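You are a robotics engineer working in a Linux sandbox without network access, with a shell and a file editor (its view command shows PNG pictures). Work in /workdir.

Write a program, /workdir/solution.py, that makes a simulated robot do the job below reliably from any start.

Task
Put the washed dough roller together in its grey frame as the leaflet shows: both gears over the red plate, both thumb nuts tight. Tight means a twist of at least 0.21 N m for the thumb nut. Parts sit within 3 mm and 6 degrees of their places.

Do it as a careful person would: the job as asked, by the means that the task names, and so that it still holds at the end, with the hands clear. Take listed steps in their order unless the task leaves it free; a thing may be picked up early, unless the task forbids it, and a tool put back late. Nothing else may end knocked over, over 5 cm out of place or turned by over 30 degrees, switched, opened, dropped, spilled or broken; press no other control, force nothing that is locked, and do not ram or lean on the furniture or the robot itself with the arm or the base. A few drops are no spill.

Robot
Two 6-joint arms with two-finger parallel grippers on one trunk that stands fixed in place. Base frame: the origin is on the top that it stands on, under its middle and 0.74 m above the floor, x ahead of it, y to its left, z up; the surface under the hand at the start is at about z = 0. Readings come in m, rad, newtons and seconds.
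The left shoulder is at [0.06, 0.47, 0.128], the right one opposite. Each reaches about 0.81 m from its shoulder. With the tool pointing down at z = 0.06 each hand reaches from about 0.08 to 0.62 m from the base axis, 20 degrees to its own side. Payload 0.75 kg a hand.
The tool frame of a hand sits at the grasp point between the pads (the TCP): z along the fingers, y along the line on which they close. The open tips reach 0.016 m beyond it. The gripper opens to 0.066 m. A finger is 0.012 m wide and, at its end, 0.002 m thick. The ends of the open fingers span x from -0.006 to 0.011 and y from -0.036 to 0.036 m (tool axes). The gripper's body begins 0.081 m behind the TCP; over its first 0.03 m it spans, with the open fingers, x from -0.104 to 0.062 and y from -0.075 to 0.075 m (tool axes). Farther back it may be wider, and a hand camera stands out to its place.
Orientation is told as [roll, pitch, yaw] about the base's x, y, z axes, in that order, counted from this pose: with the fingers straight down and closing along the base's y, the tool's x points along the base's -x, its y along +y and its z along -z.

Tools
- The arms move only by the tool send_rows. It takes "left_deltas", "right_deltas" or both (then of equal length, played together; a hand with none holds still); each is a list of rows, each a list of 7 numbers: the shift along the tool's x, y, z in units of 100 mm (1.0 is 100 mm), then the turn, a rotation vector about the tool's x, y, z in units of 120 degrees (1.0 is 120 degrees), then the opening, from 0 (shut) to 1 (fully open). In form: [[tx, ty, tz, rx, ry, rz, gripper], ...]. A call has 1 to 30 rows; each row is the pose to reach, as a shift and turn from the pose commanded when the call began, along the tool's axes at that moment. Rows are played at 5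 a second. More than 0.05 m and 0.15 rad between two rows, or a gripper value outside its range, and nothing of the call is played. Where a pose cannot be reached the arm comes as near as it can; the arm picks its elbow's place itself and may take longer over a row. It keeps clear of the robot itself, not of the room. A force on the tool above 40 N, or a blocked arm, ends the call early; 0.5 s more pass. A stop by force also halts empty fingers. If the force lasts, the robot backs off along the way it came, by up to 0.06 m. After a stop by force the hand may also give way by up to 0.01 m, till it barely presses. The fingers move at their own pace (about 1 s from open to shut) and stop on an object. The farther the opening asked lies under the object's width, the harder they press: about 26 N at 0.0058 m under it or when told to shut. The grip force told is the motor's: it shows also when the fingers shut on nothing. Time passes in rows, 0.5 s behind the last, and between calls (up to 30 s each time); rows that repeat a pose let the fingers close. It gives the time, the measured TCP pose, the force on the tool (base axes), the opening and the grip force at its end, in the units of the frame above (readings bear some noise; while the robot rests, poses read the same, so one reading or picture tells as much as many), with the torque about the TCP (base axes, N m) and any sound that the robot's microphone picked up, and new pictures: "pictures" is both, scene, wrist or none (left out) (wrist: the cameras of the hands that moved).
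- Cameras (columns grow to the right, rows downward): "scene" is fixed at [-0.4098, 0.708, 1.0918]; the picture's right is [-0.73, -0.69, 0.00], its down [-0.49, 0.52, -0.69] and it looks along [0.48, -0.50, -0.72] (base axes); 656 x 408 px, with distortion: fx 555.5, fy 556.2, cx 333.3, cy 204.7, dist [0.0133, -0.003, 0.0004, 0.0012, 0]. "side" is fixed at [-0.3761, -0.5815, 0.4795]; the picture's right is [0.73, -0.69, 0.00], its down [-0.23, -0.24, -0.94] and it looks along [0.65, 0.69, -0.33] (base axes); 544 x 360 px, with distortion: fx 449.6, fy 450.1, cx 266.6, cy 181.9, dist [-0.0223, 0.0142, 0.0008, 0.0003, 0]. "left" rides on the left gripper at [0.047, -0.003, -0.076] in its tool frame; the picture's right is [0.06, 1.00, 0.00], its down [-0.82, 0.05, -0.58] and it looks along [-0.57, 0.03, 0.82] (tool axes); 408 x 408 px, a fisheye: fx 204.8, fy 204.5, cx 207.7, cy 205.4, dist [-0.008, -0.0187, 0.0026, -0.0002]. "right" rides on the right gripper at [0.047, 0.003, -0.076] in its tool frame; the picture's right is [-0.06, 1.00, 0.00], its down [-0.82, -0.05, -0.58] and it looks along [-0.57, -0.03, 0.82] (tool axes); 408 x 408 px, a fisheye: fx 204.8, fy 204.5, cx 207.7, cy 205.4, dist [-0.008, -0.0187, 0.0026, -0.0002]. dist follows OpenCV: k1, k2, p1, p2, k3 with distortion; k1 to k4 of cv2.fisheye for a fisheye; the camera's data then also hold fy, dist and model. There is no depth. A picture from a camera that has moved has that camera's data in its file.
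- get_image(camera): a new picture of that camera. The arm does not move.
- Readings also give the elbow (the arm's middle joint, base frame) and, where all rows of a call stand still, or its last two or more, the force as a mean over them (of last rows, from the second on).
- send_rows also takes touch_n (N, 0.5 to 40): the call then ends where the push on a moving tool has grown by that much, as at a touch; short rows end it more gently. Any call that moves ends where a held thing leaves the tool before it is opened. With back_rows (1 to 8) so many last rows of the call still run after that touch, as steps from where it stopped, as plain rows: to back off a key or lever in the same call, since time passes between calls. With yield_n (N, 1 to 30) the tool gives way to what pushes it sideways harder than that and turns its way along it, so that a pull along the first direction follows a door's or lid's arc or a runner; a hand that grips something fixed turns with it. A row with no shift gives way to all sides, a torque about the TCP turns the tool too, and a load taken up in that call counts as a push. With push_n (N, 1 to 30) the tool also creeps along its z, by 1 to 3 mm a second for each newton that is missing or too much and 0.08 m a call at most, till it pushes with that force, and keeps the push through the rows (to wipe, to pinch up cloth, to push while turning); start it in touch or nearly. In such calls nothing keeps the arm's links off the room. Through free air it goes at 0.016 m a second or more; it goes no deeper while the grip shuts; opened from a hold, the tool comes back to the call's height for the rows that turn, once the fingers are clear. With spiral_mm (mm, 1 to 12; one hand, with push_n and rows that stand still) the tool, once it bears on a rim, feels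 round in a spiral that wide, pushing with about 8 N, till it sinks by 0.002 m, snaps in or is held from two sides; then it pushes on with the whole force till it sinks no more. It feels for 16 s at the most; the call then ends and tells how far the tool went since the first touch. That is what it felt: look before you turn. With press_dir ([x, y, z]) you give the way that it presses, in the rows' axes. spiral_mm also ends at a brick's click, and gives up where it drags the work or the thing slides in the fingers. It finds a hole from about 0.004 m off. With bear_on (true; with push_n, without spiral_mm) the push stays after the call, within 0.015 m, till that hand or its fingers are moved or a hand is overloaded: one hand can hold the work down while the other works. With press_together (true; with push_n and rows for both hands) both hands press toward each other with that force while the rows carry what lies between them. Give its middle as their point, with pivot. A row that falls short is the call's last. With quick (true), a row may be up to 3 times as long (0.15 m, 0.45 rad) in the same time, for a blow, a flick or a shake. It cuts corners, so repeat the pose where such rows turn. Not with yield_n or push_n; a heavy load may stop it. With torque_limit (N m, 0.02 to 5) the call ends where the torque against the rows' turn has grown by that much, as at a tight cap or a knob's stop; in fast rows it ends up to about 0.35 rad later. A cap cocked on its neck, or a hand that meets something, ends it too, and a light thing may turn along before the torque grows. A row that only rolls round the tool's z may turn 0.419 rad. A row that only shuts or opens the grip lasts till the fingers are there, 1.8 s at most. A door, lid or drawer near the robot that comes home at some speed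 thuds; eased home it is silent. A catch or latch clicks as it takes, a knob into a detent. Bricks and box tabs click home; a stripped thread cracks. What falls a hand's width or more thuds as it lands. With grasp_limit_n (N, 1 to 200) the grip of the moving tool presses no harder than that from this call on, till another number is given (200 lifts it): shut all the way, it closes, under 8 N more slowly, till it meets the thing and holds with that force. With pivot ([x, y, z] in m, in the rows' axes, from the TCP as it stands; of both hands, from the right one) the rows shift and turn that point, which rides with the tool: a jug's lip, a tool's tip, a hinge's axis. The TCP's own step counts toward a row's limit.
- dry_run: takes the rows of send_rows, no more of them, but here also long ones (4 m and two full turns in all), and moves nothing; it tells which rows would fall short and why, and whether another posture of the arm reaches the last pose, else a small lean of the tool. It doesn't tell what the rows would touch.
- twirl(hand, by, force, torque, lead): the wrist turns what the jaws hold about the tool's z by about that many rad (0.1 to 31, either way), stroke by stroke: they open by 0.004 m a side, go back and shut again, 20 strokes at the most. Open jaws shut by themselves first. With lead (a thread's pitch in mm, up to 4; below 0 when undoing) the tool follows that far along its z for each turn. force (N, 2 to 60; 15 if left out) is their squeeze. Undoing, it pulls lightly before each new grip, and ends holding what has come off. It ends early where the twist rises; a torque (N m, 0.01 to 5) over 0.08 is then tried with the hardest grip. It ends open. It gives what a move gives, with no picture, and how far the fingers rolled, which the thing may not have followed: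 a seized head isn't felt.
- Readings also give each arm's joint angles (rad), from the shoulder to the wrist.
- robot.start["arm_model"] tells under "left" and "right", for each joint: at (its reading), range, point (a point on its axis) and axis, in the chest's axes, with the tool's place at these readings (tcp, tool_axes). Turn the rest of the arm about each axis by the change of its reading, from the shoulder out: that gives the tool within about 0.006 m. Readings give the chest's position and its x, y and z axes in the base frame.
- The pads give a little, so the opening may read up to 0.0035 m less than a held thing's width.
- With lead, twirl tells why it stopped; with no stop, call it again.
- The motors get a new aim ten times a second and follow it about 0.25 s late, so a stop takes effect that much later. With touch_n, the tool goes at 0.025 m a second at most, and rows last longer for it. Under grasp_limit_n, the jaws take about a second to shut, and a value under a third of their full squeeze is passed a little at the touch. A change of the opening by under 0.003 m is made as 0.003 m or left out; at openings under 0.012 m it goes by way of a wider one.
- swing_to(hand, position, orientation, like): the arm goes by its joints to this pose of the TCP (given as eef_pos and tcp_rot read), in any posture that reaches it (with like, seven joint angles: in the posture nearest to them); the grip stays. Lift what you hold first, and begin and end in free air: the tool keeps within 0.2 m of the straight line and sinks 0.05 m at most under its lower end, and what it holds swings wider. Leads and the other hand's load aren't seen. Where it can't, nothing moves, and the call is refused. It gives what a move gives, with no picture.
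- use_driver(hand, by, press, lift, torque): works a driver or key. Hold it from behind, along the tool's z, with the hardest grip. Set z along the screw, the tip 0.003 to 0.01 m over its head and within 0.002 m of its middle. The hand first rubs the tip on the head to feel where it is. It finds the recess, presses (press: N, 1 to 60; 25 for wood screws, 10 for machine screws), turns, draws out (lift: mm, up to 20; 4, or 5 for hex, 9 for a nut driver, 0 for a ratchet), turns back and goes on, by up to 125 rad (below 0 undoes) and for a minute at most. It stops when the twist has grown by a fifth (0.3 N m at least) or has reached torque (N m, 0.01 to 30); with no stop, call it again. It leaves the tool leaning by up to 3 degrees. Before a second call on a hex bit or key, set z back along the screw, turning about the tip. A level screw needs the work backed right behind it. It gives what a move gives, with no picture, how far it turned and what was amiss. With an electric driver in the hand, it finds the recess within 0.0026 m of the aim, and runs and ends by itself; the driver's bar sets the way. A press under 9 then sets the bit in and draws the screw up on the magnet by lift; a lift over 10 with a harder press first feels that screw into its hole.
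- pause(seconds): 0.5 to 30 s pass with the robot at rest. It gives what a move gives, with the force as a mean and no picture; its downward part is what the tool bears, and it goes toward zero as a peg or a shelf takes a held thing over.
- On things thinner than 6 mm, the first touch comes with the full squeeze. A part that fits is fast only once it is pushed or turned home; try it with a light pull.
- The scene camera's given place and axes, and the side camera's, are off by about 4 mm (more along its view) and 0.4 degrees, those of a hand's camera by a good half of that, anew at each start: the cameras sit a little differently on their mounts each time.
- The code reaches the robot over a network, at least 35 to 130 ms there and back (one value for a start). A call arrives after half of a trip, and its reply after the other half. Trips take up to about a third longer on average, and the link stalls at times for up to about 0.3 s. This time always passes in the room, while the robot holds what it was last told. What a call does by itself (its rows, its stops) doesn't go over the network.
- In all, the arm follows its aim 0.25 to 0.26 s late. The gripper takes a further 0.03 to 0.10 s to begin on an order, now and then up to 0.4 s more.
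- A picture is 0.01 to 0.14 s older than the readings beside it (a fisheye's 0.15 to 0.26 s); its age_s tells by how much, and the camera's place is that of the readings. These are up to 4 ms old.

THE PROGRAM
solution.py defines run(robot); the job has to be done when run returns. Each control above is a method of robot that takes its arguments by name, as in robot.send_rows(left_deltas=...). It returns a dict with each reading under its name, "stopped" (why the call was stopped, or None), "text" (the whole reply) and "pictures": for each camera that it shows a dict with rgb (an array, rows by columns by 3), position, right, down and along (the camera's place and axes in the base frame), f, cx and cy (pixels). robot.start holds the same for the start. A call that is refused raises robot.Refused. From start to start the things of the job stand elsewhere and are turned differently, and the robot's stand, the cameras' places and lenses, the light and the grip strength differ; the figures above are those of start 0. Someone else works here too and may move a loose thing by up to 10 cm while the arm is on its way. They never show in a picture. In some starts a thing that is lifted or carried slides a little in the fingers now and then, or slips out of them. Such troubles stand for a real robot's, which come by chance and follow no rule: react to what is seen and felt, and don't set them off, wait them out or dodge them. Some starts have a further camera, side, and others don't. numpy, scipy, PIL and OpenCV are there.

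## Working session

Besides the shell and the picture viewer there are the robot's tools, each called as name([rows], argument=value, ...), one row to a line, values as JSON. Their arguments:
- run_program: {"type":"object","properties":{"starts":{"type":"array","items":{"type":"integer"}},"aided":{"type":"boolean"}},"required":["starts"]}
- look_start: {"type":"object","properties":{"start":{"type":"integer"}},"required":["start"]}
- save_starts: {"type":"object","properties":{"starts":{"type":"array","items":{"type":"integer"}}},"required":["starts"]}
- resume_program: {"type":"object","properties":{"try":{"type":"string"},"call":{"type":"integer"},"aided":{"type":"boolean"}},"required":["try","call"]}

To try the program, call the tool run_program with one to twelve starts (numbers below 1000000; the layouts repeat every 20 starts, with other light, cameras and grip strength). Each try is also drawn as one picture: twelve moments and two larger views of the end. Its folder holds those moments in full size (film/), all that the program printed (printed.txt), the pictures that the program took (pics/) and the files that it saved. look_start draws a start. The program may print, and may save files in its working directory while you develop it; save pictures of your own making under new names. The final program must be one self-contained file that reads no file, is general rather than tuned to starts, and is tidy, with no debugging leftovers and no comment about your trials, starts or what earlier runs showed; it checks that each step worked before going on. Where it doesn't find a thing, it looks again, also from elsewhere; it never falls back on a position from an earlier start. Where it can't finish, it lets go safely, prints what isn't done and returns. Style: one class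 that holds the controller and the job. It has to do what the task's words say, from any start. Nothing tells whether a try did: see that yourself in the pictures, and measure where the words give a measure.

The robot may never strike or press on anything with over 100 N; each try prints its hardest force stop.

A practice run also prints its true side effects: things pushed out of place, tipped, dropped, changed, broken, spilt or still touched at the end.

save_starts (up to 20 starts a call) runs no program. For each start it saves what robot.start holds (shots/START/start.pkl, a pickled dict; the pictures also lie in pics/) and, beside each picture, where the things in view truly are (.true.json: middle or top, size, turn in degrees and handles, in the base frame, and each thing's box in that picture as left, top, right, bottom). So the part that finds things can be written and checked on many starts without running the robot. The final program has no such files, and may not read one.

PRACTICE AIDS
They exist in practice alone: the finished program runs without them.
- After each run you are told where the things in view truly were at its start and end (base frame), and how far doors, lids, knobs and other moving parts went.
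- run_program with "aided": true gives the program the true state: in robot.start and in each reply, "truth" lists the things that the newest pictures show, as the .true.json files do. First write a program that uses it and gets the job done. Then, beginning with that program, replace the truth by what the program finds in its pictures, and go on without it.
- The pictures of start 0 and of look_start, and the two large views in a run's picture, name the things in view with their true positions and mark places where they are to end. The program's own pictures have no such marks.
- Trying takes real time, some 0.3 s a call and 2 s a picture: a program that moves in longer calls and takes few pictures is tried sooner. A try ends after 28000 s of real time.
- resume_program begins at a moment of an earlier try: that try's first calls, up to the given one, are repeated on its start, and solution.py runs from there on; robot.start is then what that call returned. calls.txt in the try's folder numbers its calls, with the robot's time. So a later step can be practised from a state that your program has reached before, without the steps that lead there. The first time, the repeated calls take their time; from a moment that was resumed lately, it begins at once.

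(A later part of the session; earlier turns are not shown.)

```bash
cd /workdir; cat src/f_track.py
```

```text
    # ------------------------------------------------------------ keeping track of the loose parts

    def wanting(self, kind):
        return len(self.free_seats(kind))

    def all_seen(self, kind, score=0.0):
        """Whether as many loose parts of a kind are known, with more than a score, as are still wanted."""
        return sum(part.kind is kind and part.score > score for part in self.loose) >= self.wanting(kind)

    def unlist(self, part):
        self.loose = [other for other in self.loose if other is not part]
        self.seated = [other for other in self.seated if other is not part]

    def free_seats(self, kind):
        return [seat for seat in kind.seats if not any(part.seat is seat for part in self.seated)]

    def notice(self, view, far=0.42, sought=None):
        """Brings the list of loose parts up to date with a picture. Returns the pose of the part sought."""
        eye, seen, doubted = view.pose[:3, 3], None, []
        for part in list(self.loose):
            span, hiders = norm(part.pose[:3, 3] - eye), self.scenery(part)
            if part is sought or (span < far and not part.aloft
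                                  and visible_edges(view, part.kind.shape, part.pose, hiders)[1] > 0.7):
                unsure = part is sought and part.kind.name in self.tumbled and part.kind.handwheel is None
                found = (refind_either_way if unsure else refind)(view, part.kind, part.pose, hiders)
                fits = found.score > GOOD_MATCH or part is sought and found.quality > 0.65
                if not fits and (part is sought or found.area > 60 and found.filled < 0.3 and found.quality < 0.55):
                    log('  unlist', part.kind.name, part.pose[:2, 3] / MM, round(found.quality, 2), round(found.filled, 2), round(found.score, 2))  #D
                    self.unlist(part)
                elif part is sought or span < part.span + 0.03:
                    part.score = max(found.score, GOOD_MATCH)
                    if fits:
                        part.pose, part.span = grounded(view, part.kind.shape, found), span
                    if part is sought:
                        seen = found.pose
                    elif part.score < SURE_MATCH:
                        doubted.append(part)
        for colour in ('brass', 'green', 'blue', 'black'):
            known = [(shape, pose) for shape, pose in self.scenery(*doubted) if shape is not REST]
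            for area, pixel in blobs(colour_masks(view)[colour] & ~widened(silhouette(view, known), 2)):
                place = at_height(view, pixel, 0.015)
                if norm(place - eye) < far and clearance(place[None], self.bounds()) > 0:
                    self.add_part(view, colour, area, pixel, self.scenery(*doubted))
        rollers = [part.pose for part in self.loose if part.kind.handwheel is not None and part.pose[2, 3] > 0.029]
        if len(rollers) == 2 and abs(norm(rollers[0][:3, 3] - rollers[1][:3, 3]) - 0.09) < 0.01:
            middle = between(*rollers, 0.5)
            self.rest = rigid(middle[:3, 3] * [1, 1, 0], Z * np.arctan2(middle[1, 0], middle[0, 0]))
        snap('notice', view, [(part.kind.shape, part.pose) for part in self.loose], self.fixtures())  #D
        return seen

    def add_part(self, view, colour, area, pixel, hiders):
        """Lists the part that a patch of colour turns out to be."""
        matches = [(identify(view, kind, area, pixel, hiders, [kind.laid] + kind.rests * (kind.name in self.tumbled)),
                    kind) for kind in STEPS if kind.colour == colour and self.wanting(kind)]
        matches = [(found, kind) for found, kind in matches if found and found.score > GOOD_MATCH and found.shown > 0.6]
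        if matches:
            found, kind = max(matches, key=lambda pair: pair[0].score)
            self.enlist(Bunch(kind=kind, pose=grounded(view, kind.shape, found), score=found.score, aloft=False,
                              span=norm(found.pose[:3, 3] - view.pose[:3, 3])))

    def enlist(self, part):
        """Lists a loose part in place of poorer finds at its spot, unless it can't be there."""
        skin = apply(part.pose, part.kind.skin)
        rivals = [other for other in self.loose if norm(middle_of(other) - middle_of(part)) < 15 * MM
                  or clearance(skin, [(other.kind.body, other.pose)]) < -1.4 * MM]
        if has_room(part.kind, part.pose, self.fixtures()) and all(
                other.score < part.score or other.kind is part.kind and other.span > part.span + 0.03
                for other in rivals):
            for other in rivals:
                self.unlist(other)
            self.loose.append(part)

    def look_from(self, arm, x, y, z, yaw, pitch):
        """The view from one of an arm's looking places, or None if the hand can't go there."""
        tool = hand_pose([x, y * arm.outward, z], -arm.outward * yaw * DEG, pitch * DEG)
        if strain(arm, tool) < np.inf and clearance(apply(tool, hand_points(arm.width)), self.obstacles()) > 0.025:
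            self.travel(arm, tool)
            return self.look(arm)
        return None

    def vantages(self, part, handy, pitches=(-15, 0, 15, 30)):
        """Arms and tool poses from which a part and its height show well, best first."""
        shape, hiders, things = part.kind.shape, self.scenery(part), self.obstacles()
        middle, ranking = middle_of(part), []
        for arm, yaw, pitch in itertools.product(self.arms, range(0, 360, 45), pitches):
            for span in (0.14, 0.18, 0.23, 0.29):
                tool = hand_pose(middle, yaw * DEG, pitch * DEG)
                tool[:3, 3] -= apply(tool @ arm.mount, Z * span) - middle
                cost = strain(arm, tool) + 20 * (arm is not handy)
                if cost < 32 and clearance(apply(tool, hand_points(FULL_OPENING)[::2]), things) > 0.014:
                    view = Bunch(pose=tool @ arm.mount, fingers=[], **arm.lens)
                    index, share = visible_edges(view, shape, part.pose, hiders, 80)
                    points = apply(part.pose, shape.points[index])
                    pixels, normals = edge_pixels(view, points, shape.along[index] @ part.pose[:3, :3].T)
                    shifts = ((project(view, points + Z * MM) - pixels) * normals).sum(1)
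                    ranking.append((share ** 2 * (shifts @ shifts) / (len(index) + 1) / (1 + cost / 20), arm, tool))
                    break
        return [entry[1:] for entry in sorted(ranking, key=lambda entry: -entry[0])]

    def stray_spots(self, kind, views):
        """Where the views show a part's colour, and nothing that is known accounts for it."""
        parts = self.loose + self.seated
        known = [(part.kind.patch, part.pose) for part in parts if part.kind.colour == kind.colour]
        known += [(LEAFLET_STAND, self.leaflet)] + [(REST, self.rest)] * (kind.colour in ('brass', 'black'))
        if kind.colour == 'black':
            known += [(HANDWHEEL, part.pose) for part in parts if part.kind.handwheel] + [(FRAME_WALLS, self.frame)]
        known = [thing for thing in known if thing[1] is not None]
        spots = coloured_spots(views, kind.colour, self.scenery() + self.bounds(), known)
        return [spot for spot in spots if min(norm((spot - arm.shoulder)[:2]) for arm in self.arms) > 0.125]

    def inspect(self, kind, spot):
        """Looks from several sides at a spot that shows a part's colour, and lists the part if it is there."""
        part, views = Bunch(kind=kind, pose=rigid(spot - kind.shape.centre), span=0.0), []
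        for arm, tool in self.vantages(part, min(self.arms, key=lambda arm: arm.parked), (-25, -10, 5)):
            sight = unit(apply(tool, arm.mount[:3, 3]) - spot)
            if len(views) < 5 and all(sight @ unit(view.pose[:3, 3] - spot) < np.cos(25 * DEG) for view in views):
                self.travel(arm, tool)
                views.append(self.square_up(self.look(arm)))
        if len(views) < 2:
            return
        spot = next((other for other in self.stray_spots(kind, views) if norm(other - spot) < 0.04), spot)
        part.score, part.pose = locate(views, kind, spot, self.scenery())
        log('! inspect', kind.name, spot / MM, len(views), round(part.score, 2), part.pose is not None and (middle_of(part) / MM, part.pose[2, :3]))  #D
        for k, view in enumerate(views): snap('inspect', view, [(kind.shape, part.pose)] * (part.pose is not None), self.scenery(), k + 1 - len(views))  #D
        if part.score > GOOD_MATCH:
            if kind.handwheel is not None:
                part.pose = part.pose @ turn(X, np.arctan2(-part.pose[2, 1], part.pose[2, 2]))
            part.aloft = clearance(apply(part.pose, kind.skin) * [1, 1, 0] + Z * 4 * MM, [(FRAME, self.frame)]) < 0
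            self.enlist(part)
            self.adopt(part)

    def adopt(self, part):
        """Counts a part as set in if it has dropped right into a free seat."""
        for seat, alike in itertools.product(self.free_seats(part.kind), part.kind.alike):
            if not part.kind.pitch and is_home(twist(inverse(self.frame @ seat @ alike) @ part.pose)):
                log('! adopted', part.kind.name)  #D
                self.unlist(part)
                part.way = min(self.ways_to_seat(part.kind, seat).values(), key=lambda way: way.cost)
                part.pose, part.seat = self.frame @ seat, seat
                return self.seated.append(part)
        return None

    def square_up(self, view):
        """Corrects the place of a view by the frame, if that shows in it."""
        shift = self.frame @ inverse(self.frame_in(view, self.scenery()))
        view.pose, view.fingers = shift @ view.pose, [(shape, shift @ pose) for shape, pose in view.fingers]
        return view

    def search(self, kind):
        """Looks for the parts of a kind, keeping well above the frame if a large one may have fallen on it."""
        arms = sorted(self.arms, key=lambda arm: arm.parked)
        self.park(arms[0])
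        self.shrouded = kind.name in self.tumbled and kind.shape.radius > 0.05
        self.look_over(kind, arms)
        self.shrouded = False

    def look_over(self, kind, arms):
        """Looks over the table and the frame again, until all parts of a kind that are wanted have been seen."""
        self.loose, views, tried = [part for part in self.loose if part.kind is not kind], [], []
        for arm in arms:
            for place in FIRST_LOOKS + LATER_LOOKS + OUTER_LOOKS:
                view = self.look_from(arm, *place)
                if view is not None:
                    views.append(self.square_up(view))
                    self.notice(view)
                if self.all_seen(kind, SURE_MATCH):
                    return
            checkpoint(self, 'search', (kind, len(views)))  #D
            for spot in self.stray_spots(kind, views)[:4]:
                if not self.all_seen(kind, GOOD_MATCH) and all(norm(spot - other) > 0.015 for other in tried):
                    tried.append(spot)
                    self.inspect(kind, spot)
            if self.all_seen(kind, GOOD_MATCH):
                return

    def survey(self):
        """Calibrates both arms on the frame and lists all that lies on the table."""
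        if self.frame is not None: return  #D
        for arm in self.arms:
            views = []
            for place in FIRST_LOOKS + LATER_LOOKS:
                view = self.look_from(arm, *place) if self.leaflet is not None or place[0] < 0.3 else None
                if view is None:
                    continue
                self.sight_frame(arm, view)
                if sum(sighting.arm is arm for sighting in self.sightings) < 3:
                    views.append(view)
                    continue
                if self.leaflet is None:
                    for earlier in views:
                        earlier.pose = true_camera(arm, earlier.q, arm.errors)
                    self.find_leaflet(views + [view])
                self.notice(view)
            if sum(sighting.arm is arm for sighting in self.sightings) < 3:
                raise RuntimeError('the frame was not found')
        report_survey(self)  #D
```

```bash
cd /workdir; cat src/g_plan.py
```

```text
    # ------------------------------------------------------------ planning

    def choices(self, kind, allowed=lambda grasp: True):
        return {(arm.name, index): Bunch(arm=arm, grasp=grasp)
                for arm in self.arms for index, grasp in enumerate(kind.grasps) if allowed(grasp)}

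    def ways_to_hold(self, kind, pose, things, among, rise=LOOK_HEIGHT, drops=(0.0,)):
        """For each choice of arm and grasp that suits a part at a pose: its cost, the part's turn and its drop."""
        ways = {}
        for key, choice in among.items():
            arm, grasp = choice.arm, choice.grasp
            for count, alike in enumerate(kind.alike):
                tool = pose @ alike @ grasp.tool
                if tool[2, 2] > -np.cos(61 * DEG):
                    continue
                cost = (max(strain(arm, tool), strain(arm, raised(tool, rise))) + kind.lean_cost * count
                        + 5 * (1 + tool[2, 2]))
                for drop, room in itertools.product(drops, (JAW_ROOM, JAW_ROOM / 2)):
                    least = ways[key].cost if key in ways else np.inf
                    total = cost + drop / (4 * MM) + 3 * (room < JAW_ROOM)
                    if total < least:
                        total += crowding(raised(tool, drop), min(grasp.width + room, FULL_OPENING), things)
                    if total < least:
                        ways[key] = Bunch(arm=arm, grasp=grasp, cost=total, alike=alike, drop=drop, room=room)
        return ways

    def ways_to_seat(self, kind, seat):
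        return self.ways_to_hold(kind, self.frame @ seat, self.fixtures() + self.bounds(),
                                 self.choices(kind, lambda grasp: grasp.seats), kind.hover, kind.drops)

    def way_out(self, part, tool, opening, rise, things, carried):
        """Shifts by which a hand at a part gets out and up, aside first if need be; None if there is no way."""
        hand, skin = apply(tool, hand_points(opening)), apply(part.pose, part.kind.skin)
        checks = [(hand, things + [(part.kind.body, part.pose)], 0.5 * MM)]
        checks += [(skin, things, min(clearance(skin, things), 0) - 1.5 * MM)] * carried
        asides = [-tool[:3, 2]] + [unit(side * self.frame[:3, k] + Z / 4) for side in (1, -1) for k in (0, 1)]
        for step in [Z * 5 * MM] + [aside * length for length in (0.012, 0.03, 0.06) for aside in asides]:
            corners = [0 * Z, step, step + Z * max(rise - step[2], 0)]
            shifts = np.vstack([np.linspace(a, b, int(norm(b - a) / 0.008) + 2) for a, b in zip(corners, corners[1:])])
            if all(clearance(points + shift, others, 2 * MM) > least
                   for shift in shifts for points, others, least in checks):
                return corners[1:] if norm(step) < 6 * MM else [unit(step) * 5 * MM] + corners[1:]
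        return None

    def rate_pinch(self, part, tool, opening, things):
        """A way to take a part with the tool at a pose, costed by all that speaks against it; None if it is none."""
        kind, local = part.kind, inverse(part.pose) @ tool
        met = bite(kind, local, opening) if 0.013 < opening <= FULL_OPENING else None
        if met is None:
            return None
        arm = min(self.arms, key=lambda arm: strain(arm, tool))
        gap = min(clearance(apply(tool, hand_points(opening)), things, 3 * MM), apply(tool, PINCH)[2] - 3 * MM)
        lever = norm((apply(tool, PINCH) - middle_of(part))[:2]) * (0.1 + kind.mass)
        cost = 25 + met.flaw + (0.15 * abs(met.middle) + 0.6 * lever - 3 * gap) / MM + strain(arm, tool) / 5
        centred = local @ rigid(Y * met.middle)
        return Bunch(arm=arm, grasp=Bunch(tool=centred, width=met.width, cost=0.0), cost=cost, tool=tool, gap=gap,
                     alike=local @ inverse(centred), room=opening - met.width)

    def improvise(self, part, things):
        """Ways to take a part that lies awkwardly, found by climbing from random pinches on its top."""
        random, skin, ways = self.random, apply(part.pose, part.kind.skin), []
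        things = things + [(part.kind.body, part.pose)]
        for point in random.choice(skin[skin[:, 2] > np.percentile(skin[:, 2], 35)], 15000):
            tool = (hand_pose(point - Z * 4 * MM, random.uniform(0, 2 * np.pi))
                    @ rigid(rotvec=random.normal(0, (0.15, 0.4, 0))) @ rigid(-PINCH))
            met = bite(part.kind, inverse(part.pose) @ tool, random.uniform(0.013, 0.1))
            if met and met.flaw < random.uniform(1, 8):
                ways.append(self.rate_pinch(part, tool @ rigid(Y * met.middle), met.width + 10 * MM, things))
        for size in np.geomspace(1, 0.2, 14):
            ways = sorted(filter(None, ways), key=lambda way: way.cost)[:int(60 * size)]
            for k in list(range(len(ways))) * 12:
                step = random.normal(0, size, 7) * [2 * MM, MM, MM, 3 * DEG, 3 * DEG, 3 * DEG, 1.5 * MM]
                way = self.rate_pinch(part, ways[k].tool @ about(rigid(PINCH), rigid(step[:3], step[3:6])),
                                      ways[k].grasp.width + ways[k].room + step[6], things)
                if way and way.cost < ways[k].cost:
                    ways[k] = way
        log('  improvised', [(round(way.cost), round(way.gap / MM, 1), round(way.grasp.width / MM)) for way in ways[:4]])  #D
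        return {(way.arm.name, -1 - k): way for k, way in enumerate(ways) if way.gap > 0.6 * MM}

    def with_way_out(self, part, ways, things):
        """Those of the ways to hold a part by which it can be drawn out, each with its path."""
        for way in ways.values():
            tool, opening = part.pose @ way.alike @ way.grasp.tool, min(way.grasp.width + way.room, FULL_OPENING)
            way.path = self.way_out(part, tool, opening, clear_rise(part), things, True)
            way.cost += strain(way.arm, rigid(way.path[-1]) @ tool) + 2 * (len(way.path) - 2) if way.path else np.inf
        return {key: way for key, way in ways.items() if way.cost < np.inf}

    def ways_to_take(self, part, *without):
        """The ways to hold a loose part where it lies, each with its way out."""
        things = self.obstacles(part, *without)
        ways = self.ways_to_hold(part.kind, part.pose, things, self.choices(part.kind))
        if ways and stands_free(part):
            for way in ways.values():
                way.path = straight_up()
            return ways
        ways = self.with_way_out(part, ways, things)
        if len(ways) < 3:
            ways.update(self.with_way_out(part, self.improvise(part, things), things))
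        return ways

    def best_pair(self, picks, places):
        """The cheapest grasp that serves at both ends of a move."""
        plans = [Bunch(pick=picks[key], place=places[key], spot=None,
                       cost=picks[key].cost + places[key].cost + picks[key].grasp.cost)
                 for key in picks if key in places]
        return min(plans, key=lambda plan: plan.cost, default=None)

    def free_spots(self, part, rests):
        """For places on the table, handiest first, the poses in which a part has room there."""
        things, used = self.obstacles(part) + self.barred, []
        poses = [pose for rest in rests for pose in headings(part.kind, rest, 30)]
        spots = [np.array([x, y, 0]) for x in np.arange(0.1, 0.5, 0.02) for y in np.arange(-0.36, 0.37, 0.02)]
        room = [clearance(spot + cylinder(20, 5, 30) * MM, things, 0.07) for spot in spots]
        remote = [max(norm(spot[:2] - arm.shoulder[:2]) for arm in self.arms) for spot in spots]
        for k in np.argsort(np.subtract(remote, np.multiply(room, 3))):
            if room[k] > 0.012 and all(norm(spots[k] - spot) > 0.05 for spot in used):
                placed = [rigid(spots[k] - apply(pose, part.kind.shape.centre) * [1, 1, 0]) @ pose for pose in poses]
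                placed = [pose for pose in placed if clearance(apply(pose, part.kind.skin[::2]), things) > 0.014]
                if placed:
                    used.append(spots[k])
                    yield placed

    def awkwardness(self, kind, pose, ways):
        """The cost of a pose from which a part can't go to its seat: its slant, and the trouble of righting it."""
        righting = [way.cost + 10 * (1 + way.grasp.tool[2, 2]) for way in ways.values() if from_above(way.grasp)]
        return 30 + 30 * slant(kind, pose) + min(righting + [30]) * (slant(kind, pose) > 0.5)

    def relay(self, part, picks, places):
        """A move to a spot from which the part can go straight to its seat, or where it lies less awkwardly."""
        kind, things, best, awry = part.kind, self.obstacles(part), None, slant(part.kind, part.pose)
        now = np.inf if part.aloft else self.awkwardness(kind, part.pose, picks)
        rests = [rest for rest in kind.rests if part.aloft or slant(kind, rest) < awry + 0.5]
        among = {**picks, **places, **self.choices(kind, lambda grasp: awry > 0.5 and from_above(grasp))}
        for count, poses in enumerate(itertools.islice(self.free_spots(part, rests), 14)):
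            if best and count >= (3 if best.cost < 18 + 30 * awry else 7):
                break
            for pose in poses:
                plan = self.best_pair(picks, self.ways_to_hold(kind, pose, things, picks))
                if plan and (best is None or plan.cost < best.cost):
                    there = self.ways_to_hold(kind, pose, things, among)
                    onward, then = self.best_pair(there, places), self.awkwardness(kind, pose, there)
                    plan.spot, plan.cost = pose, plan.cost + (min(onward.cost, then) if onward else then)
                    if (onward or then < now - 8) and (best is None or plan.cost < best.cost):
                        best = plan
        return best

    def bring_near(self, part, picks):
        """A move to a spot where more grasps suit a part than where it lies."""
        kind, things, every, plans = part.kind, self.obstacles(part), self.choices(part.kind), []
        now = len(self.ways_to_hold(kind, part.pose, things, every))
        for poses in itertools.islice(self.free_spots(part, kind.rests), 8):
            for pose in poses if len(plans) < 12 else ():
                plan = self.best_pair(picks, self.ways_to_hold(kind, pose, things, picks))
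                if plan:
                    plan.spot, plan.gain = pose, len(self.ways_to_hold(kind, pose, things, every)) - now
                    plans += [plan] * (plan.gain > 0)
        return max(plans, key=lambda plan: plan.gain - plan.cost, default=None)

    def make_room(self, part):
        """A move that takes away a neighbour which keeps the hands from a part."""
        for other in sorted(self.loose, key=lambda other: norm(other.pose[:3, 3] - part.pose[:3, 3]))[1:5]:
            if self.ways_to_take(part, other):
                picks = self.ways_to_take(other)
                plan = self.relay(other, picks, picks)
                if plan:
                    plan.part = other
                    log('PLAN room', other.kind.name, other.pose[:3, 3] / MM, 'via', plan.spot[:2, 3] / MM)  #D
                    return plan
        return None

    def plan(self, kind):
        """The next move for a kind of part: straight to a seat if that is easy, else to a better spot."""
        seats = self.free_seats(kind)
        parts = sorted((part for part in self.loose if part.kind is kind), key=lambda part: -part.score)[:len(seats)]
        parts = [part for part in parts if part.aloft] or parts
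        picks, places = [self.ways_to_take(part) for part in parts], [self.ways_to_seat(kind, seat) for seat in seats]
        direct = {(p, s): self.best_pair(picks[p], places[s]) for p in range(len(parts)) for s in range(len(seats))}
        costs = {key: min(plan.cost, 60) if plan else 60 for key, plan in direct.items()}
        for p, s in sorted(costs, key=lambda key: (costs[key] + costs.get((1 - key[0], 1 - key[1]), 0), costs[key])):
            plan = direct[p, s]
            if costs[p, s] > 24 and picks[p]:
                other = self.relay(parts[p], picks[p], places[s])
                if not plan or other and other.cost + 10 < plan.cost:
                    plan = other or self.bring_near(parts[p], picks[p])
            if plan:
                plan.part, plan.seat = parts[p], seats[s]
                log('PLAN', kind.name, plan.pick.arm.name, 'from', parts[p].pose[:3, 3] / MM, 'to', seats[s][:2, 3] / MM, 'via', None if plan.spot is None else (plan.spot[:2, 3] / MM, plan.spot[2, :3]), 'cost %.1f=%.1f+%.1f+%.1f' % (plan.cost, plan.pick.cost, plan.place.cost, plan.pick.grasp.cost), 'tilt', round(np.degrees(np.arccos(min(1, -(parts[p].pose @ plan.pick.alike @ plan.pick.grasp.tool)[2, 2])))), 'drop', plan.place.drop / MM)  #D
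                return plan
        log('NO PLAN', kind.name, len(parts), [len(p) for p in picks], [len(p) for p in places])  #D
        return next(filter(None, (self.make_room(part) for part, ways in zip(parts, picks) if not ways)), None)
```

```bash
cd /workdir; cat src/h_act.py
```

```text
    # ------------------------------------------------------------ picking up and putting down

    def see_held(self, arm, view, hiders):
        """Measures how the part lies in the hand, where it may have slid."""
        kind, pinch = arm.part.kind, arm.tool @ rigid(PINCH)
        pose = arm.tool @ arm.held
        found = match(view, kind, pose, HELD_SLACK, hiders, pinch, spreads=(3, 2.5, 2, 1.5, 1.2, 1, 0.8, 0.8))
        slides = [about(pinch, rigid([x * MM, 0, z * MM], Y * tilt * DEG)) @ pose
                  for x in range(-9, 10, 3) for z in range(-3, 16, 3) for tilt in range(-36, 37, 6)]
        unslid = found
        for count, (_, guess, _) in enumerate(rank(view, kind.shape, slides, hiders, blur=2, alike=True)[:20]):
            if count == 3 and found is unslid and found.quality > 0.65:
                break
            other = match(view, kind, guess, HELD_SLACK, hiders, pinch, spreads=(4, 3, 2, 1.5, 1.2, 1, 0.8, 0.8))
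            if other.quality > max(found.quality, unslid.quality + 0.04):
                found = other
        found.motion = found.pose @ inverse(pose)  #D
        log('  held', round(found.quality, 2), round(found.filled, 2), round(found.shown, 2), twist(inverse(pinch) @ found.motion @ pinch) / ([MM] * 3 + [DEG] * 3), 'w', arm.width / MM)  #D
        snap('held', view, [(kind.shape, found.pose)])  #D
        if found.quality > 0.45:
            arm.held = inverse(arm.tool) @ found.pose
        return found.quality > 0.45

    def creep(self, arm, goal):
        """Goes straight to a pose in short steps, and gives up where the hand is held back."""
        start, count = arm.tool, int(norm((goal - arm.tool)[:3, 3]) / 0.01) + 1
        for k in range(count):
            pose = between(start, goal, (k + 1) / count)
            if not self.line(arm, pose, free=False) or norm(self.miss(arm, pose, PINCH)[:3]) > 6 * MM:
                return False
        return True

    def come_in(self, arm, goal, path, tight):
        """Brings the open hand to a grasp by a path of shifts. Tells whether it got there."""
        slack, over = [1.5 * MM] * 2 + [1.2 * MM] + [1.5 * DEG] * 3, rigid(0.8 * path[-1] + 0.2 * path[-2]) @ goal
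        if self.line(arm, over):
            if tight:
                slack = np.multiply(slack, 0.6)
                self.settle(arm, over, PINCH, slack)
            if all((self.creep if tight else self.line)(arm, rigid(shift) @ goal) for shift in path[-2::-1]):
                self.settle(arm, goal, PINCH, slack, 5, free=not tight)
        return norm(self.miss(arm, goal, PINCH)[:3]) < 5 * MM

    def grip(self, part, way, pose, path):
        """Comes in on a part at a pose and shuts the jaws on it. Tells whether they hold it."""
        arm, grasp = way.arm, way.grasp
        goal = pose @ way.alike @ grasp.tool
        arm.grip = min(1.0, (grasp.width + way.room) / FULL_OPENING)
        if self.come_in(arm, goal, path, part.aloft or way.room < JAW_ROOM / 2):
            self.set_jaws(arm, 0)
            log('  gripped', arm.width / MM, self.miss(arm, goal, PINCH) / ([MM] * 3 + [DEG] * 3))  #D
            if 0.5 * grasp.width < arm.width and -6 * MM < arm.width - grasp.width < (3 + 3 * part.aloft) * MM:
                self.unlist(part)
                shift = (inverse(arm.tool) @ goal)[:3, 3] * [1, 0, 1]
                arm.part, arm.grasp, arm.held = part, grasp, rigid(shift) @ inverse(grasp.tool)
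                return True
            self.set_jaws(arm, max(arm.width, grasp.width) + way.room)
        log('! no grip', self.miss(arm, goal, PINCH) / ([MM] * 3 + [DEG] * 3))  #D
        self.back_out(arm, path, free=False)
        return False

    def back_out(self, arm, path, free=True):
        start = arm.tool
        for shift in path[1:]:
            self.line(arm, rigid(shift) @ start, free=free)

    def close_look(self, part, way):
        """Goes over a part and tells its pose as seen from there; None if the grasp doesn't suit it any more."""
        arm, opening = way.arm, min(way.grasp.width + way.room, FULL_OPENING)
        arm.grip = 1.0
        for _ in range(3):
            expected = part.pose
            self.travel(arm, rigid(way.path[-1]) @ expected @ way.alike @ way.grasp.tool)
            if part.aloft:
                return self.frame_in(self.look(arm), self.scenery()) @ inverse(self.frame) @ part.pose
            pose = self.notice(self.look(arm), 0.26, part)
            log('  close look', round(part.score, 2), twist(inverse(expected) @ part.pose) / ([MM] * 3 + [DEG] * 3), 'z', pose is not None and round((pose - part.pose)[2, 3] / MM, 1))  #D
            tool = part.pose @ way.alike @ way.grasp.tool
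            if pose is None or strain(arm, tool) + crowding(tool, opening, self.obstacles(part)) == np.inf:
                return None
            if norm((pose - expected)[:3, 3]) < 5 * MM:
                break
        return pose

    def pick_up(self, part, way):
        """Grips a part and lifts it. One that slides to the fingertips is put back."""
        arm, pose = way.arm, self.close_look(part, way)
        if pose is None or not self.grip(part, way, pose, way.path):
            if part.aloft:
                self.unlist(part)
            return False
        self.back_out(arm, way.path, free=not part.aloft)
        self.see_held(arm, self.look(arm), self.scenery())
        if (arm.held @ way.grasp.tool)[2, 3] > 6 * MM and stands_free(part):
            log('! put back')  #D
            self.set_down(arm, part.pose @ way.alike)
            return False
        return True

    def let_go(self, arm, room, path):
        """Opens the jaws a little and draws the hand away."""
        part, arm.part = arm.part, None
        self.set_jaws(arm, arm.width + room + 2 * MM)
        self.back_out(arm, path)
        return part

    def set_down(self, arm, pose):
        """Stands the held part on the table."""
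        self.travel(arm, raised(pose @ inverse(arm.held), LOOK_HEIGHT))
        self.see_held(arm, self.look(arm), self.scenery())
        goal = pose @ inverse(arm.held)
        self.line(arm, raised(goal, 8 * MM))
        self.line(arm, raised(goal, -5 * MM), 3 * MM, free=False)
        log('  set down', self.miss(arm, goal, PINCH) / ([MM] * 3 + [DEG] * 3))  #D
        if self.height(arm, goal) > 8 * MM:
            self.barred.append((arm.part.kind.body, pose))
            self.line(arm, raised(arm.tool, LOOK_HEIGHT))
            return self.put_aside(arm)
        part = arm.part
        part.pose, part.span, part.aloft = arm.tool @ arm.held, 0.3, False
        path = self.way_out(part, arm.tool, arm.width + JAW_ROOM, LOOK_HEIGHT, self.obstacles(), False)
        self.let_go(arm, JAW_ROOM, path or straight_up())
        part.pose = pose
        if part.kind.handwheel is not None or pose[2, 2] < 0.9:
            self.tumbled.add(part.kind.name)
        return self.loose.append(part)

    def can_set_down(self, arm, pose, most=np.inf):
        tool = pose @ inverse(arm.held)
        return strain(arm, raised(tool, LOOK_HEIGHT)) + crowding(tool, arm.width + JAW_ROOM, self.obstacles()) < most

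    def put_aside(self, arm):
        """Stands the held part on any free spot that the hand can reach as it holds it."""
        kind = arm.part.kind
        for poses in itertools.islice(self.free_spots(arm.part, kind.rests), 30):
            for pose in (pose @ alike for pose in poses for alike in kind.alike):
                if self.can_set_down(arm, pose, 15):
                    return self.set_down(arm, pose)
        raise RuntimeError('there is no room to put the %s down' % kind.name)

    # ------------------------------------------------------------ setting in

    def frame_in(self, view, hiders):
        """The frame's pose as a picture shows it."""
        found = self.fit_frame(view, self.frame, [thing for thing in hiders if thing[0] is not FRAME])
        log('  frame', round(found.quality, 2), round(found.shown, 2), twist(inverse(self.frame) @ found.pose) / ([MM] * 3 + [DEG] * 3))  #D
        return found.pose if found.quality > 0.45 else self.frame

    def aim_at_seat(self, arm, seat):
        """The tool pose that seats the held part, from one picture of both the part and the frame."""
        view = self.look(arm)
        self.see_held(arm, view, self.fixtures())
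        frame = self.frame_in(view, self.scenery() + [(arm.part.kind.body, arm.tool @ arm.held)])
        snap('seat', view, [(FRAME, frame), (arm.part.kind.shape, arm.tool @ arm.held)], self.scenery())  #D
        return frame @ seat @ inverse(arm.held)

    def height(self, arm, goal):
        """How far the held part is above its seat."""
        return -self.miss(arm, goal, arm.held[:3, 3])[2]

    def can_seat(self, arm, seat):
        """Whether the hand can take the part to its seat the way that the part now lies in it."""
        part, goal = arm.part, self.frame @ seat @ inverse(arm.held)
        lowest = raised(goal, part.way.drop + 2 * MM)
        cost = strain(arm, lowest) + strain(arm, raised(goal, part.kind.entry + 6 * MM))
        return cost + crowding(lowest, arm.width + 4 * MM, self.fixtures() + self.bounds()) < np.inf

    def enter(self, arm, seat):
        """Brings the held part into the mouth of its seat. Returns the seating tool pose, or None."""
        kind = arm.part.kind
        for offset in OFFERS:
            goal = self.aim_at_seat(arm, seat)
            offered = rigid(self.frame[:3, :2] @ offset * MM) @ goal
            above = raised(offered, kind.entry + 4 * MM)
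            if not self.can_seat(arm, seat) or not self.line(arm, above):
                break
            self.settle(arm, above, arm.held[:3, 3], [0.6 * MM] * 2 + [2 * MM] + [DEG] * 2 + [0.5 * DEG])
            if norm(self.miss(arm, above, arm.held[:3, 3])[:2]) > 4 * MM:
                break
            self.line(arm, raised(offered, max(kind.entry - 12 * MM, -2 * MM)), 3 * MM, free=False)
            log('  entered', self.miss(arm, goal, arm.held[:3, 3]) / ([MM] * 3 + [DEG] * 3), 'entry', kind.entry / MM)  #D
            if self.height(arm, goal) < (kind.entry - 5 * MM if kind.handwheel is None else kind.entry + 2 * MM):
                return goal
            self.line(arm, raised(goal, kind.entry + 12 * MM), free=False)
        return None

    def press(self, arm, goal, shift):
        """Presses the held part down and sweeps it along the rollers. Returns how far along it has got."""
        def along():
            return -self.miss(arm, goal, arm.held[:3, 3])[:3] @ self.frame[:3, 0]

        sweep = np.linspace(along(), shift, int(abs(shift - along()) / MM) + 2)
        self.follow(arm, [joints_for(arm, rigid(self.frame[:3, 0] * way) @ raised(goal, -3 * MM), arm.q[5])
                          for way in sweep], free=False)
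        log('  pressed', round(shift / MM, 1), self.miss(arm, goal, arm.held[:3, 3]) / ([MM] * 3 + [DEG] * 3), 'F', self.frame[:3, 0] @ arm.force)  #D
        return along()

    def bed_roller(self, arm, goal):
        """Sweeps the held roller until it is caught between its blocks, and eases it to the middle of its play."""
        ends, way = [], -1
        while len(ends) < 3 or len(ends) < 7 and abs(ends[-1] - ends[-2]) > 3.4 * MM:
            for reach in (3.5, 5, 7):
                end = self.press(arm, goal, way * reach * MM)
                if abs(self.frame[:3, 0] @ arm.force) > 28:
                    break
            ends.append(end)
            way = -way
        middle, level = np.mean(ends[-2:]), raised(goal, self.height(arm, goal) + 1.5 * MM)
        for lead in np.arange(-0.5, 6, 0.5) * MM:
            if way * (self.press(arm, level, middle + way * lead) - middle) > -0.3 * MM:
                break

    def lower(self, arm, goal, seat, drop):
        """Takes the held part down its guides, a block leaning away from the roller's collar."""
        outward = np.sign(seat[0, 3])
        if arm.part.kind.entry > 0.02:
            lean = rigid(self.frame[:3, 0] * outward * 1.5 * MM)
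            self.line(arm, lean @ raised(goal, max(drop, 9 * MM)), 8 * MM, free=False)
        for shift in (1.5 * outward, 3, -3) * (not drop):
            self.press(arm, goal, shift * MM)
            if self.height(arm, goal) < 1.6 * MM:
                break

    def wind_back(self, arm, goal):
        """Lets go of the nut, rolls the wrist back to its limit and grips the nut again."""
        goal = goal @ turn(Z, JOINT_LOW[5] - joints_for(arm, goal)[5])
        self.set_jaws(arm, arm.grasp.width + JAW_ROOM)
        astray = norm(self.miss(arm, goal, np.zeros(3))[:2]) > 3 * MM or arm.tool[:3, 2] @ goal[:3, 2] < np.cos(3 * DEG)
        if astray:
            self.line(arm, raised(arm.tool, 20 * MM), free=False)
            self.line(arm, raised(goal, 20 * MM) @ turn(Z, arm.q[5] - JOINT_LOW[5]))
        self.send(arm, [arm.aim + (JOINT_LOW[5] - arm.aim[5]) * ROLL], 0.4)
        if astray:
            self.line(arm, goal)
        self.settle(arm, goal, np.zeros(3), [0.8 * MM] * 2 + [1.3 * MM] + [DEG] * 2 + [5 * DEG], 4)
        self.set_jaws(arm, 0)

    def screw_down(self, arm, goal):
        """Runs the held nut down its stud stroke by stroke, and notes the twist that it took."""
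        nut, height = arm.part, self.height(arm, goal)
        arm.part, nut.twist, rise, strained = None, 0.0, 0.0, 0.0
        slide = arm.held @ arm.grasp.tool
        goal, arm.held = goal @ slide, inverse(arm.grasp.tool)
        if norm(slide[:2, 3]) > 1.5 * MM or angle_of(slide) > 3 * DEG:
            self.wind_back(arm, raised(goal, height))
        while nut.twist < TWIST and strained < 3 and height > -5 * MM:
            if arm.aim[5] > JOINT_HIGH[5] - 0.01 or arm.width < 0.7 * arm.grasp.width or not arm.aim_known:
                self.wind_back(arm, raised(goal, max(height, 0)))
            step = min(JOINT_HIGH[5] - arm.aim[5], 0.06 if rise > 0.05 else 0.3 if height < 3.5 * MM else 1.5)
            if not self.send(arm, [arm.aim + step * ROLL], 0.3) or arm.width < 0.7 * arm.grasp.width:
                strained += 1
                continue
            height -= step * nut.kind.pitch / (2 * np.pi)
            rise = arm.torque - np.median(arm.idle_torques or arm.torque)
            if rise < 0.05:
                arm.idle_torques.append(arm.torque)
            else: log('  rise', round(rise, 3), 'h', round(height / MM, 2), 'w', arm.width / MM, 'q', round(arm.q[5], 2))  #D
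            nut.twist, strained = max(nut.twist, rise), strained + step * (rise > 0.12)
        log('  screwed', round(nut.twist, 3), 'base', round(np.median(arm.idle_torques), 3), 'h', round(height / MM, 2), 'strained', round(strained, 2))  #D
        arm.part = nut

    def work_home(self, arm, goal):
        """Takes the part that has entered its seat all the way in. Tells whether it felt like that."""
        part = arm.part
        if part.kind.pitch:
            self.screw_down(arm, goal)
            return True
        if part.kind.handwheel is not None:
            self.bed_roller(arm, goal)
        else:
            self.lower(arm, goal, part.seat, part.way.drop)
        log('  seated', self.miss(arm, goal, arm.held[:3, 3]) / ([MM] * 3 + [DEG] * 3))  #D
        return self.height(arm, goal) < part.way.drop + 9 * MM

    def leave_seated(self, arm):
        part = self.let_go(arm, arm.part.way.room, straight_up(arm.part.kind.hover - arm.part.way.drop))
        part.pose = self.frame @ part.seat
        self.seated.append(part)

    def rework(self, part, offset):
        """Grips a part again where it sits in the frame, and works it home once more."""
        way, arm = part.way, part.way.arm
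        log('! rework', part.kind.name)  #D
        if offset[2, 3] >= way.drop - 3 * MM:
            self.travel(arm, raised(part.pose @ way.alike @ way.grasp.tool, part.kind.hover))
            seat = self.frame_in(self.look(arm), self.scenery()) @ part.seat
            if self.grip(part, way, seat @ offset, straight_up(part.kind.hover - offset[2, 3])):
                self.work_home(arm, seat @ way.alike @ inverse(arm.held))
                self.leave_seated(arm)

    def measure_seated(self, part):
        """The offset of a part from its seat, as up to three views show it; None if it isn't near there."""
        kind, offsets = part.kind, []
        for arm, tool in self.vantages(part, part.way.arm)[:6:2]:
            arm.grip = 1.0
            self.travel(arm, tool)
            view = self.look(arm)
            frame = self.frame_in(view, self.scenery())
            seat = frame @ part.seat
            hiders = [(shape, frame @ inverse(self.frame) @ pose) for shape, pose in self.scenery(part)]
            ranking = rank(view, kind.shape, [raised(seat, z * MM) for z in range(2, 40, 2)], hiders, alike=True)
            found = max((match(view, kind, pose, SEATED_SLACK, hiders) for _, pose, _ in [(0, seat, 0)] + ranking[:2]),
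                        key=lambda found: found.score)
            log('  check', kind.name, round(found.quality, 2), round(found.filled, 2), round(found.score, 2), round(found.shown, 2), twist(inverse(seat) @ found.pose) / ([MM] * 3 + [DEG] * 3))  #D
            snap('check', view, [(kind.shape, found.pose)], hiders)  #D
            if found.score > 0.4 and found.quality > 0.55:
                offsets.append(twist(inverse(seat) @ found.pose))
                if is_home(offsets[-1], 0.75):
                    return offsets[-1]
        return np.median(offsets, 0) if offsets else None

    def confirm(self, part):
        """Sees that a part is home. If reworking doesn't get it there, it counts as loose again."""
        for attempt in range(3):
            offset = self.measure_seated(part)
            if offset is None:
                self.tumbled.add(part.kind.name)
                log('! absent', part.kind.name)  #D
                return self.unlist(part)
            if is_home(offset) and (not part.kind.pitch or part.twist > TIGHT + TWIST_DOUBT):
                return None
            rollers = [other for other in self.seated if other.kind.handwheel is not None]
            if attempt == 0 and rollers and part.kind is STEPS[2 * len(rollers)] and 3 * MM < offset[2] < 8 * MM:
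                self.rework(rollers[-1], np.eye(4))
            elif attempt < 2:
                self.rework(part, rigid(offset[:3], offset[3:]))
        log('! not home', part.kind.name)  #D
        if part.kind.pitch:
            raise RuntimeError('a thumb nut would not tighten in its place')
        self.unlist(part)
        part.pose, part.span, part.aloft = part.pose @ rigid(offset[:3], offset[3:]), 0.0, True
        return self.loose.append(part)

    def set_in(self, arm, plan):
        """Brings the held part into its seat, lets go and checks it."""
        part, seat, goal = arm.part, plan.seat @ plan.place.alike, None
        part.seat, part.way = plan.seat, plan.place
        if self.can_seat(arm, seat):
            self.travel(arm, raised(self.frame @ seat @ inverse(arm.held), part.kind.hover))
            checkpoint(self, 'set_in', plan)  #D
            if part.kind.handwheel is not None:
                self.line(arm, raised(self.aim_at_seat(arm, seat), part.kind.entry + 12 * MM))
            goal = self.enter(arm, seat)
        if goal is not None:
            if self.work_home(arm, goal):
                self.leave_seated(arm)
                return self.confirm(part)
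            self.line(arm, raised(goal, part.kind.hover), free=False)
        log('! put aside', goal is None, self.can_seat(arm, seat))  #D
        return self.put_aside(arm)

    # ------------------------------------------------------------ the job

    def move(self, plan):
        """Carries out one planned move."""
        arm = plan.pick.arm
        if not self.pick_up(plan.part, plan.pick):
            return
        if plan.spot is None:
            self.set_in(arm, plan)
        elif self.can_set_down(arm, plan.spot @ plan.place.alike):
            self.set_down(arm, plan.spot @ plan.place.alike)
        else:
            self.put_aside(arm)

    def follow_slip(self):
        """Finds the part that has slipped out of a hand."""
        arm = next(arm for arm in self.arms if arm.part)
        kind = arm.part.kind
        log('SLIP', kind.name, (arm.tool @ arm.held)[:3, 3] / MM)  #D
        checkpoint(self, 'slip', None)  #D
        self.tumbled.add(kind.name)
        arm.part, arm.grip, self.shaken = None, 1.0, True
        self.line(arm, raised(arm.tool, 0.02))
        self.notice(self.look(arm))
        if not self.all_seen(kind, SURE_MATCH):
            self.search(kind)

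    def review(self):
        """Checks again the seated parts that a knock could have shifted: the chutes and the topmost ones."""
        names, self.shaken = [CHUTE.name] + [part.kind.name for part in self.seated[-1:]], False
        for part in [part for part in self.seated if part.kind.name in names and not part.kind.pitch]:
            self.confirm(part)

    def advance(self, kind):
        """Makes the next move with a part of a kind, after searching for one if need be."""
        checkpoint(self, 'plan', None)  #D
        for search in range(3):
            plan = self.plan(kind)
            if plan:
                return self.move(plan)
            if search < 2:
                self.search(kind)
                self.tumbled.add(kind.name)
            if not self.wanting(kind):
                return None
        raise RuntimeError('no %s was found that a hand can take' % kind.name)

    def to_do(self):
        return [kind for kind in STEPS if self.wanting(kind)]

    def assemble(self):
        for _ in range(MOST_MOVES):
            try:
                cleared = all(map(self.all_seen, self.to_do()[:1])) and not any(part.aloft for part in self.loose)
                if cleared and (self.shaken or not self.to_do()):
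                    self.review()
                if not self.to_do():
                    return
                self.advance(self.to_do()[0])
            except InterruptedError:
                self.follow_slip()
        raise RuntimeError('the parts would not go in')

    def withdraw(self):
        """Puts down whatever is still held and takes both hands away."""
        for arm in self.arms:
            if arm.part:
                with suppress(RuntimeError, InterruptedError, self.robot.Refused):
                    self.put_aside(arm)
            with suppress(InterruptedError, self.robot.Refused):
                arm.part, arm.grip = None, 1.0
                self.park(arm)

    def run(self):
        try:
            self.survey()
            self.assemble()
        except (RuntimeError, self.robot.Refused) as error:
            print('Not done: %s. Still to set in: %s.' % (error, ', '.join(kind.name for kind in self.to_do())))
            log('GIVE UP', error)  #D
        self.withdraw()


def run(robot):
    Assembler(robot).run()
```

```bash
cd /workdir; cat build.py; ls dev; cat dev/sum.py; cat dev/ed.py
```

```text
"""python build.py dev [state.pkl [hook]] | final"""
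import sys,glob,re,os
src=''.join(open(f).read() for f in sorted(glob.glob('/workdir/src/[a-z]_*.py')))
if sys.argv[1]=='dev':
    src+=open('/workdir/dev/devtail.py').read()
    if os.environ.get('DROP'): src+=f"DROP = {os.environ['DROP']}\n"
    for k in ('ONLY','UNTIL'):
        if os.environ.get(k): src+=f"{k} = {os.environ[k]}\n"
    if len(sys.argv)>2: src+=f'RESUME = {os.path.abspath(glob.glob(sys.argv[2])[0])!r}\n'
    if len(sys.argv)>3: src+='HOOK = True\n'
else:
    src=''.join(l for l in src.splitlines(True) if not l.rstrip().endswith('#D'))
compile(src,'solution.py','exec'); open('/workdir/solution.py','w').write(src); print(len(src.splitlines()),'lines')
__pycache__
ba.py
cal0.py
cases.py
devtail.py
e1.py
e2.py
e3.py
e4.py
e5.py
e6.py
ed.py
explib.py
final_020.py
fr3.pkl
fr3b.pkl
frames.pkl
geo.py
hook.py
kin.py
lib.py
logs.py
models.py
p1.py
p2.py
p3.py
p4.py
p5.py
p6.py
p7.py
parts0.pkl
plot.py
rol.py
shape.py
show.py
src_018
src_020
sum.py
t1.py
t10.py
t11.py
t12.py
t13.py
t14.py
t15.py
t16.py
t17.py
t18.py
t19.py
t2.py
t20.py
t21.py
t22.py
t23.py
t24.py
t25.py
t26.py
t27.py
t28.py
t29.py
t3.py
t30.py
t31.py
t32.py
t4.py
t40.py
t41.py
t42.py
t43.py
t44.py
t45.py
t46.py
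t5.py
t6.py
t7.py
t8.py
t9.py
"""short summary of the logs of a run: only the unusual lines"""
import sys,glob,re
import numpy as np
for f in sorted(glob.glob(f'/workdir/runs/{sys.argv[1]}*/log.txt')):
    out=[];last='';started=False
    for l in open(f):
        l=l.rstrip(); b=l[8:].strip(); keep=False
        nums=[float(x) for x in re.findall(r'-?\d+\.\d*(?:e-?\d+)?',b)]
        if b.startswith('PLAN'): started=True; last=' '.join(b.split()[1:3]); keep='room' in b
        elif re.match(r'SLIP|STOP|NO PLAN|>|Traceback|\w+Error|GIVE|!',b): keep=True
        elif b.startswith('screwed'): keep=nums[0]<.29 or abs(nums[2])>2
        elif b.startswith('check'): keep=nums[2]<.4 or max(map(abs,nums[4:7]))>2.5
        elif b.startswith('unlist'): keep=started
        elif b.startswith('close look'): keep=max(map(abs,nums[1:3]))>7
        elif b.startswith('held'): keep=nums[0]<.6 or max(map(abs,nums[3:6]))>3.5 or max(map(abs,nums[6:9]))>4
        elif b.startswith('entered'): keep=-nums[2]>nums[6]-5 and 'roller' not in last or -nums[2]>4 and 'roller' in last
        elif b.startswith('seated') and 'lower' not in last and 'nut' not in last: keep=abs(nums[2])>(3.5 if 'roller' in last else 2)
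        elif b.startswith('frame 0'): keep=nums[0]<.6
        if keep and not (out and out[-1][10:50]==l[10:50]) and 'joint 6 at' not in l: out.append(re.sub(r'(\d\.\d\d)\d+',r'\1',l)[:150]+('' if b.startswith('PLAN') else f' <{last}>'))
    print(f.split('/')[-2]); print('\n'.join(out[:int(sys.argv[2]) if len(sys.argv)>2 else 14]))
def sub(fn,a,b,n=1):
    fn='/workdir/src/'+fn
    s=open(fn).read(); assert s.count(a)>=1,(fn,a); open(fn,'w').write(s.replace(a,b,n))
def cut(fn,a,b):
    s=open('/workdir/src/'+fn).read(); i=s.index(a); return s[i:s.index(b,i+1)]
def swap(fn,a,b,new): sub(fn,cut(fn,a,b),new)
```

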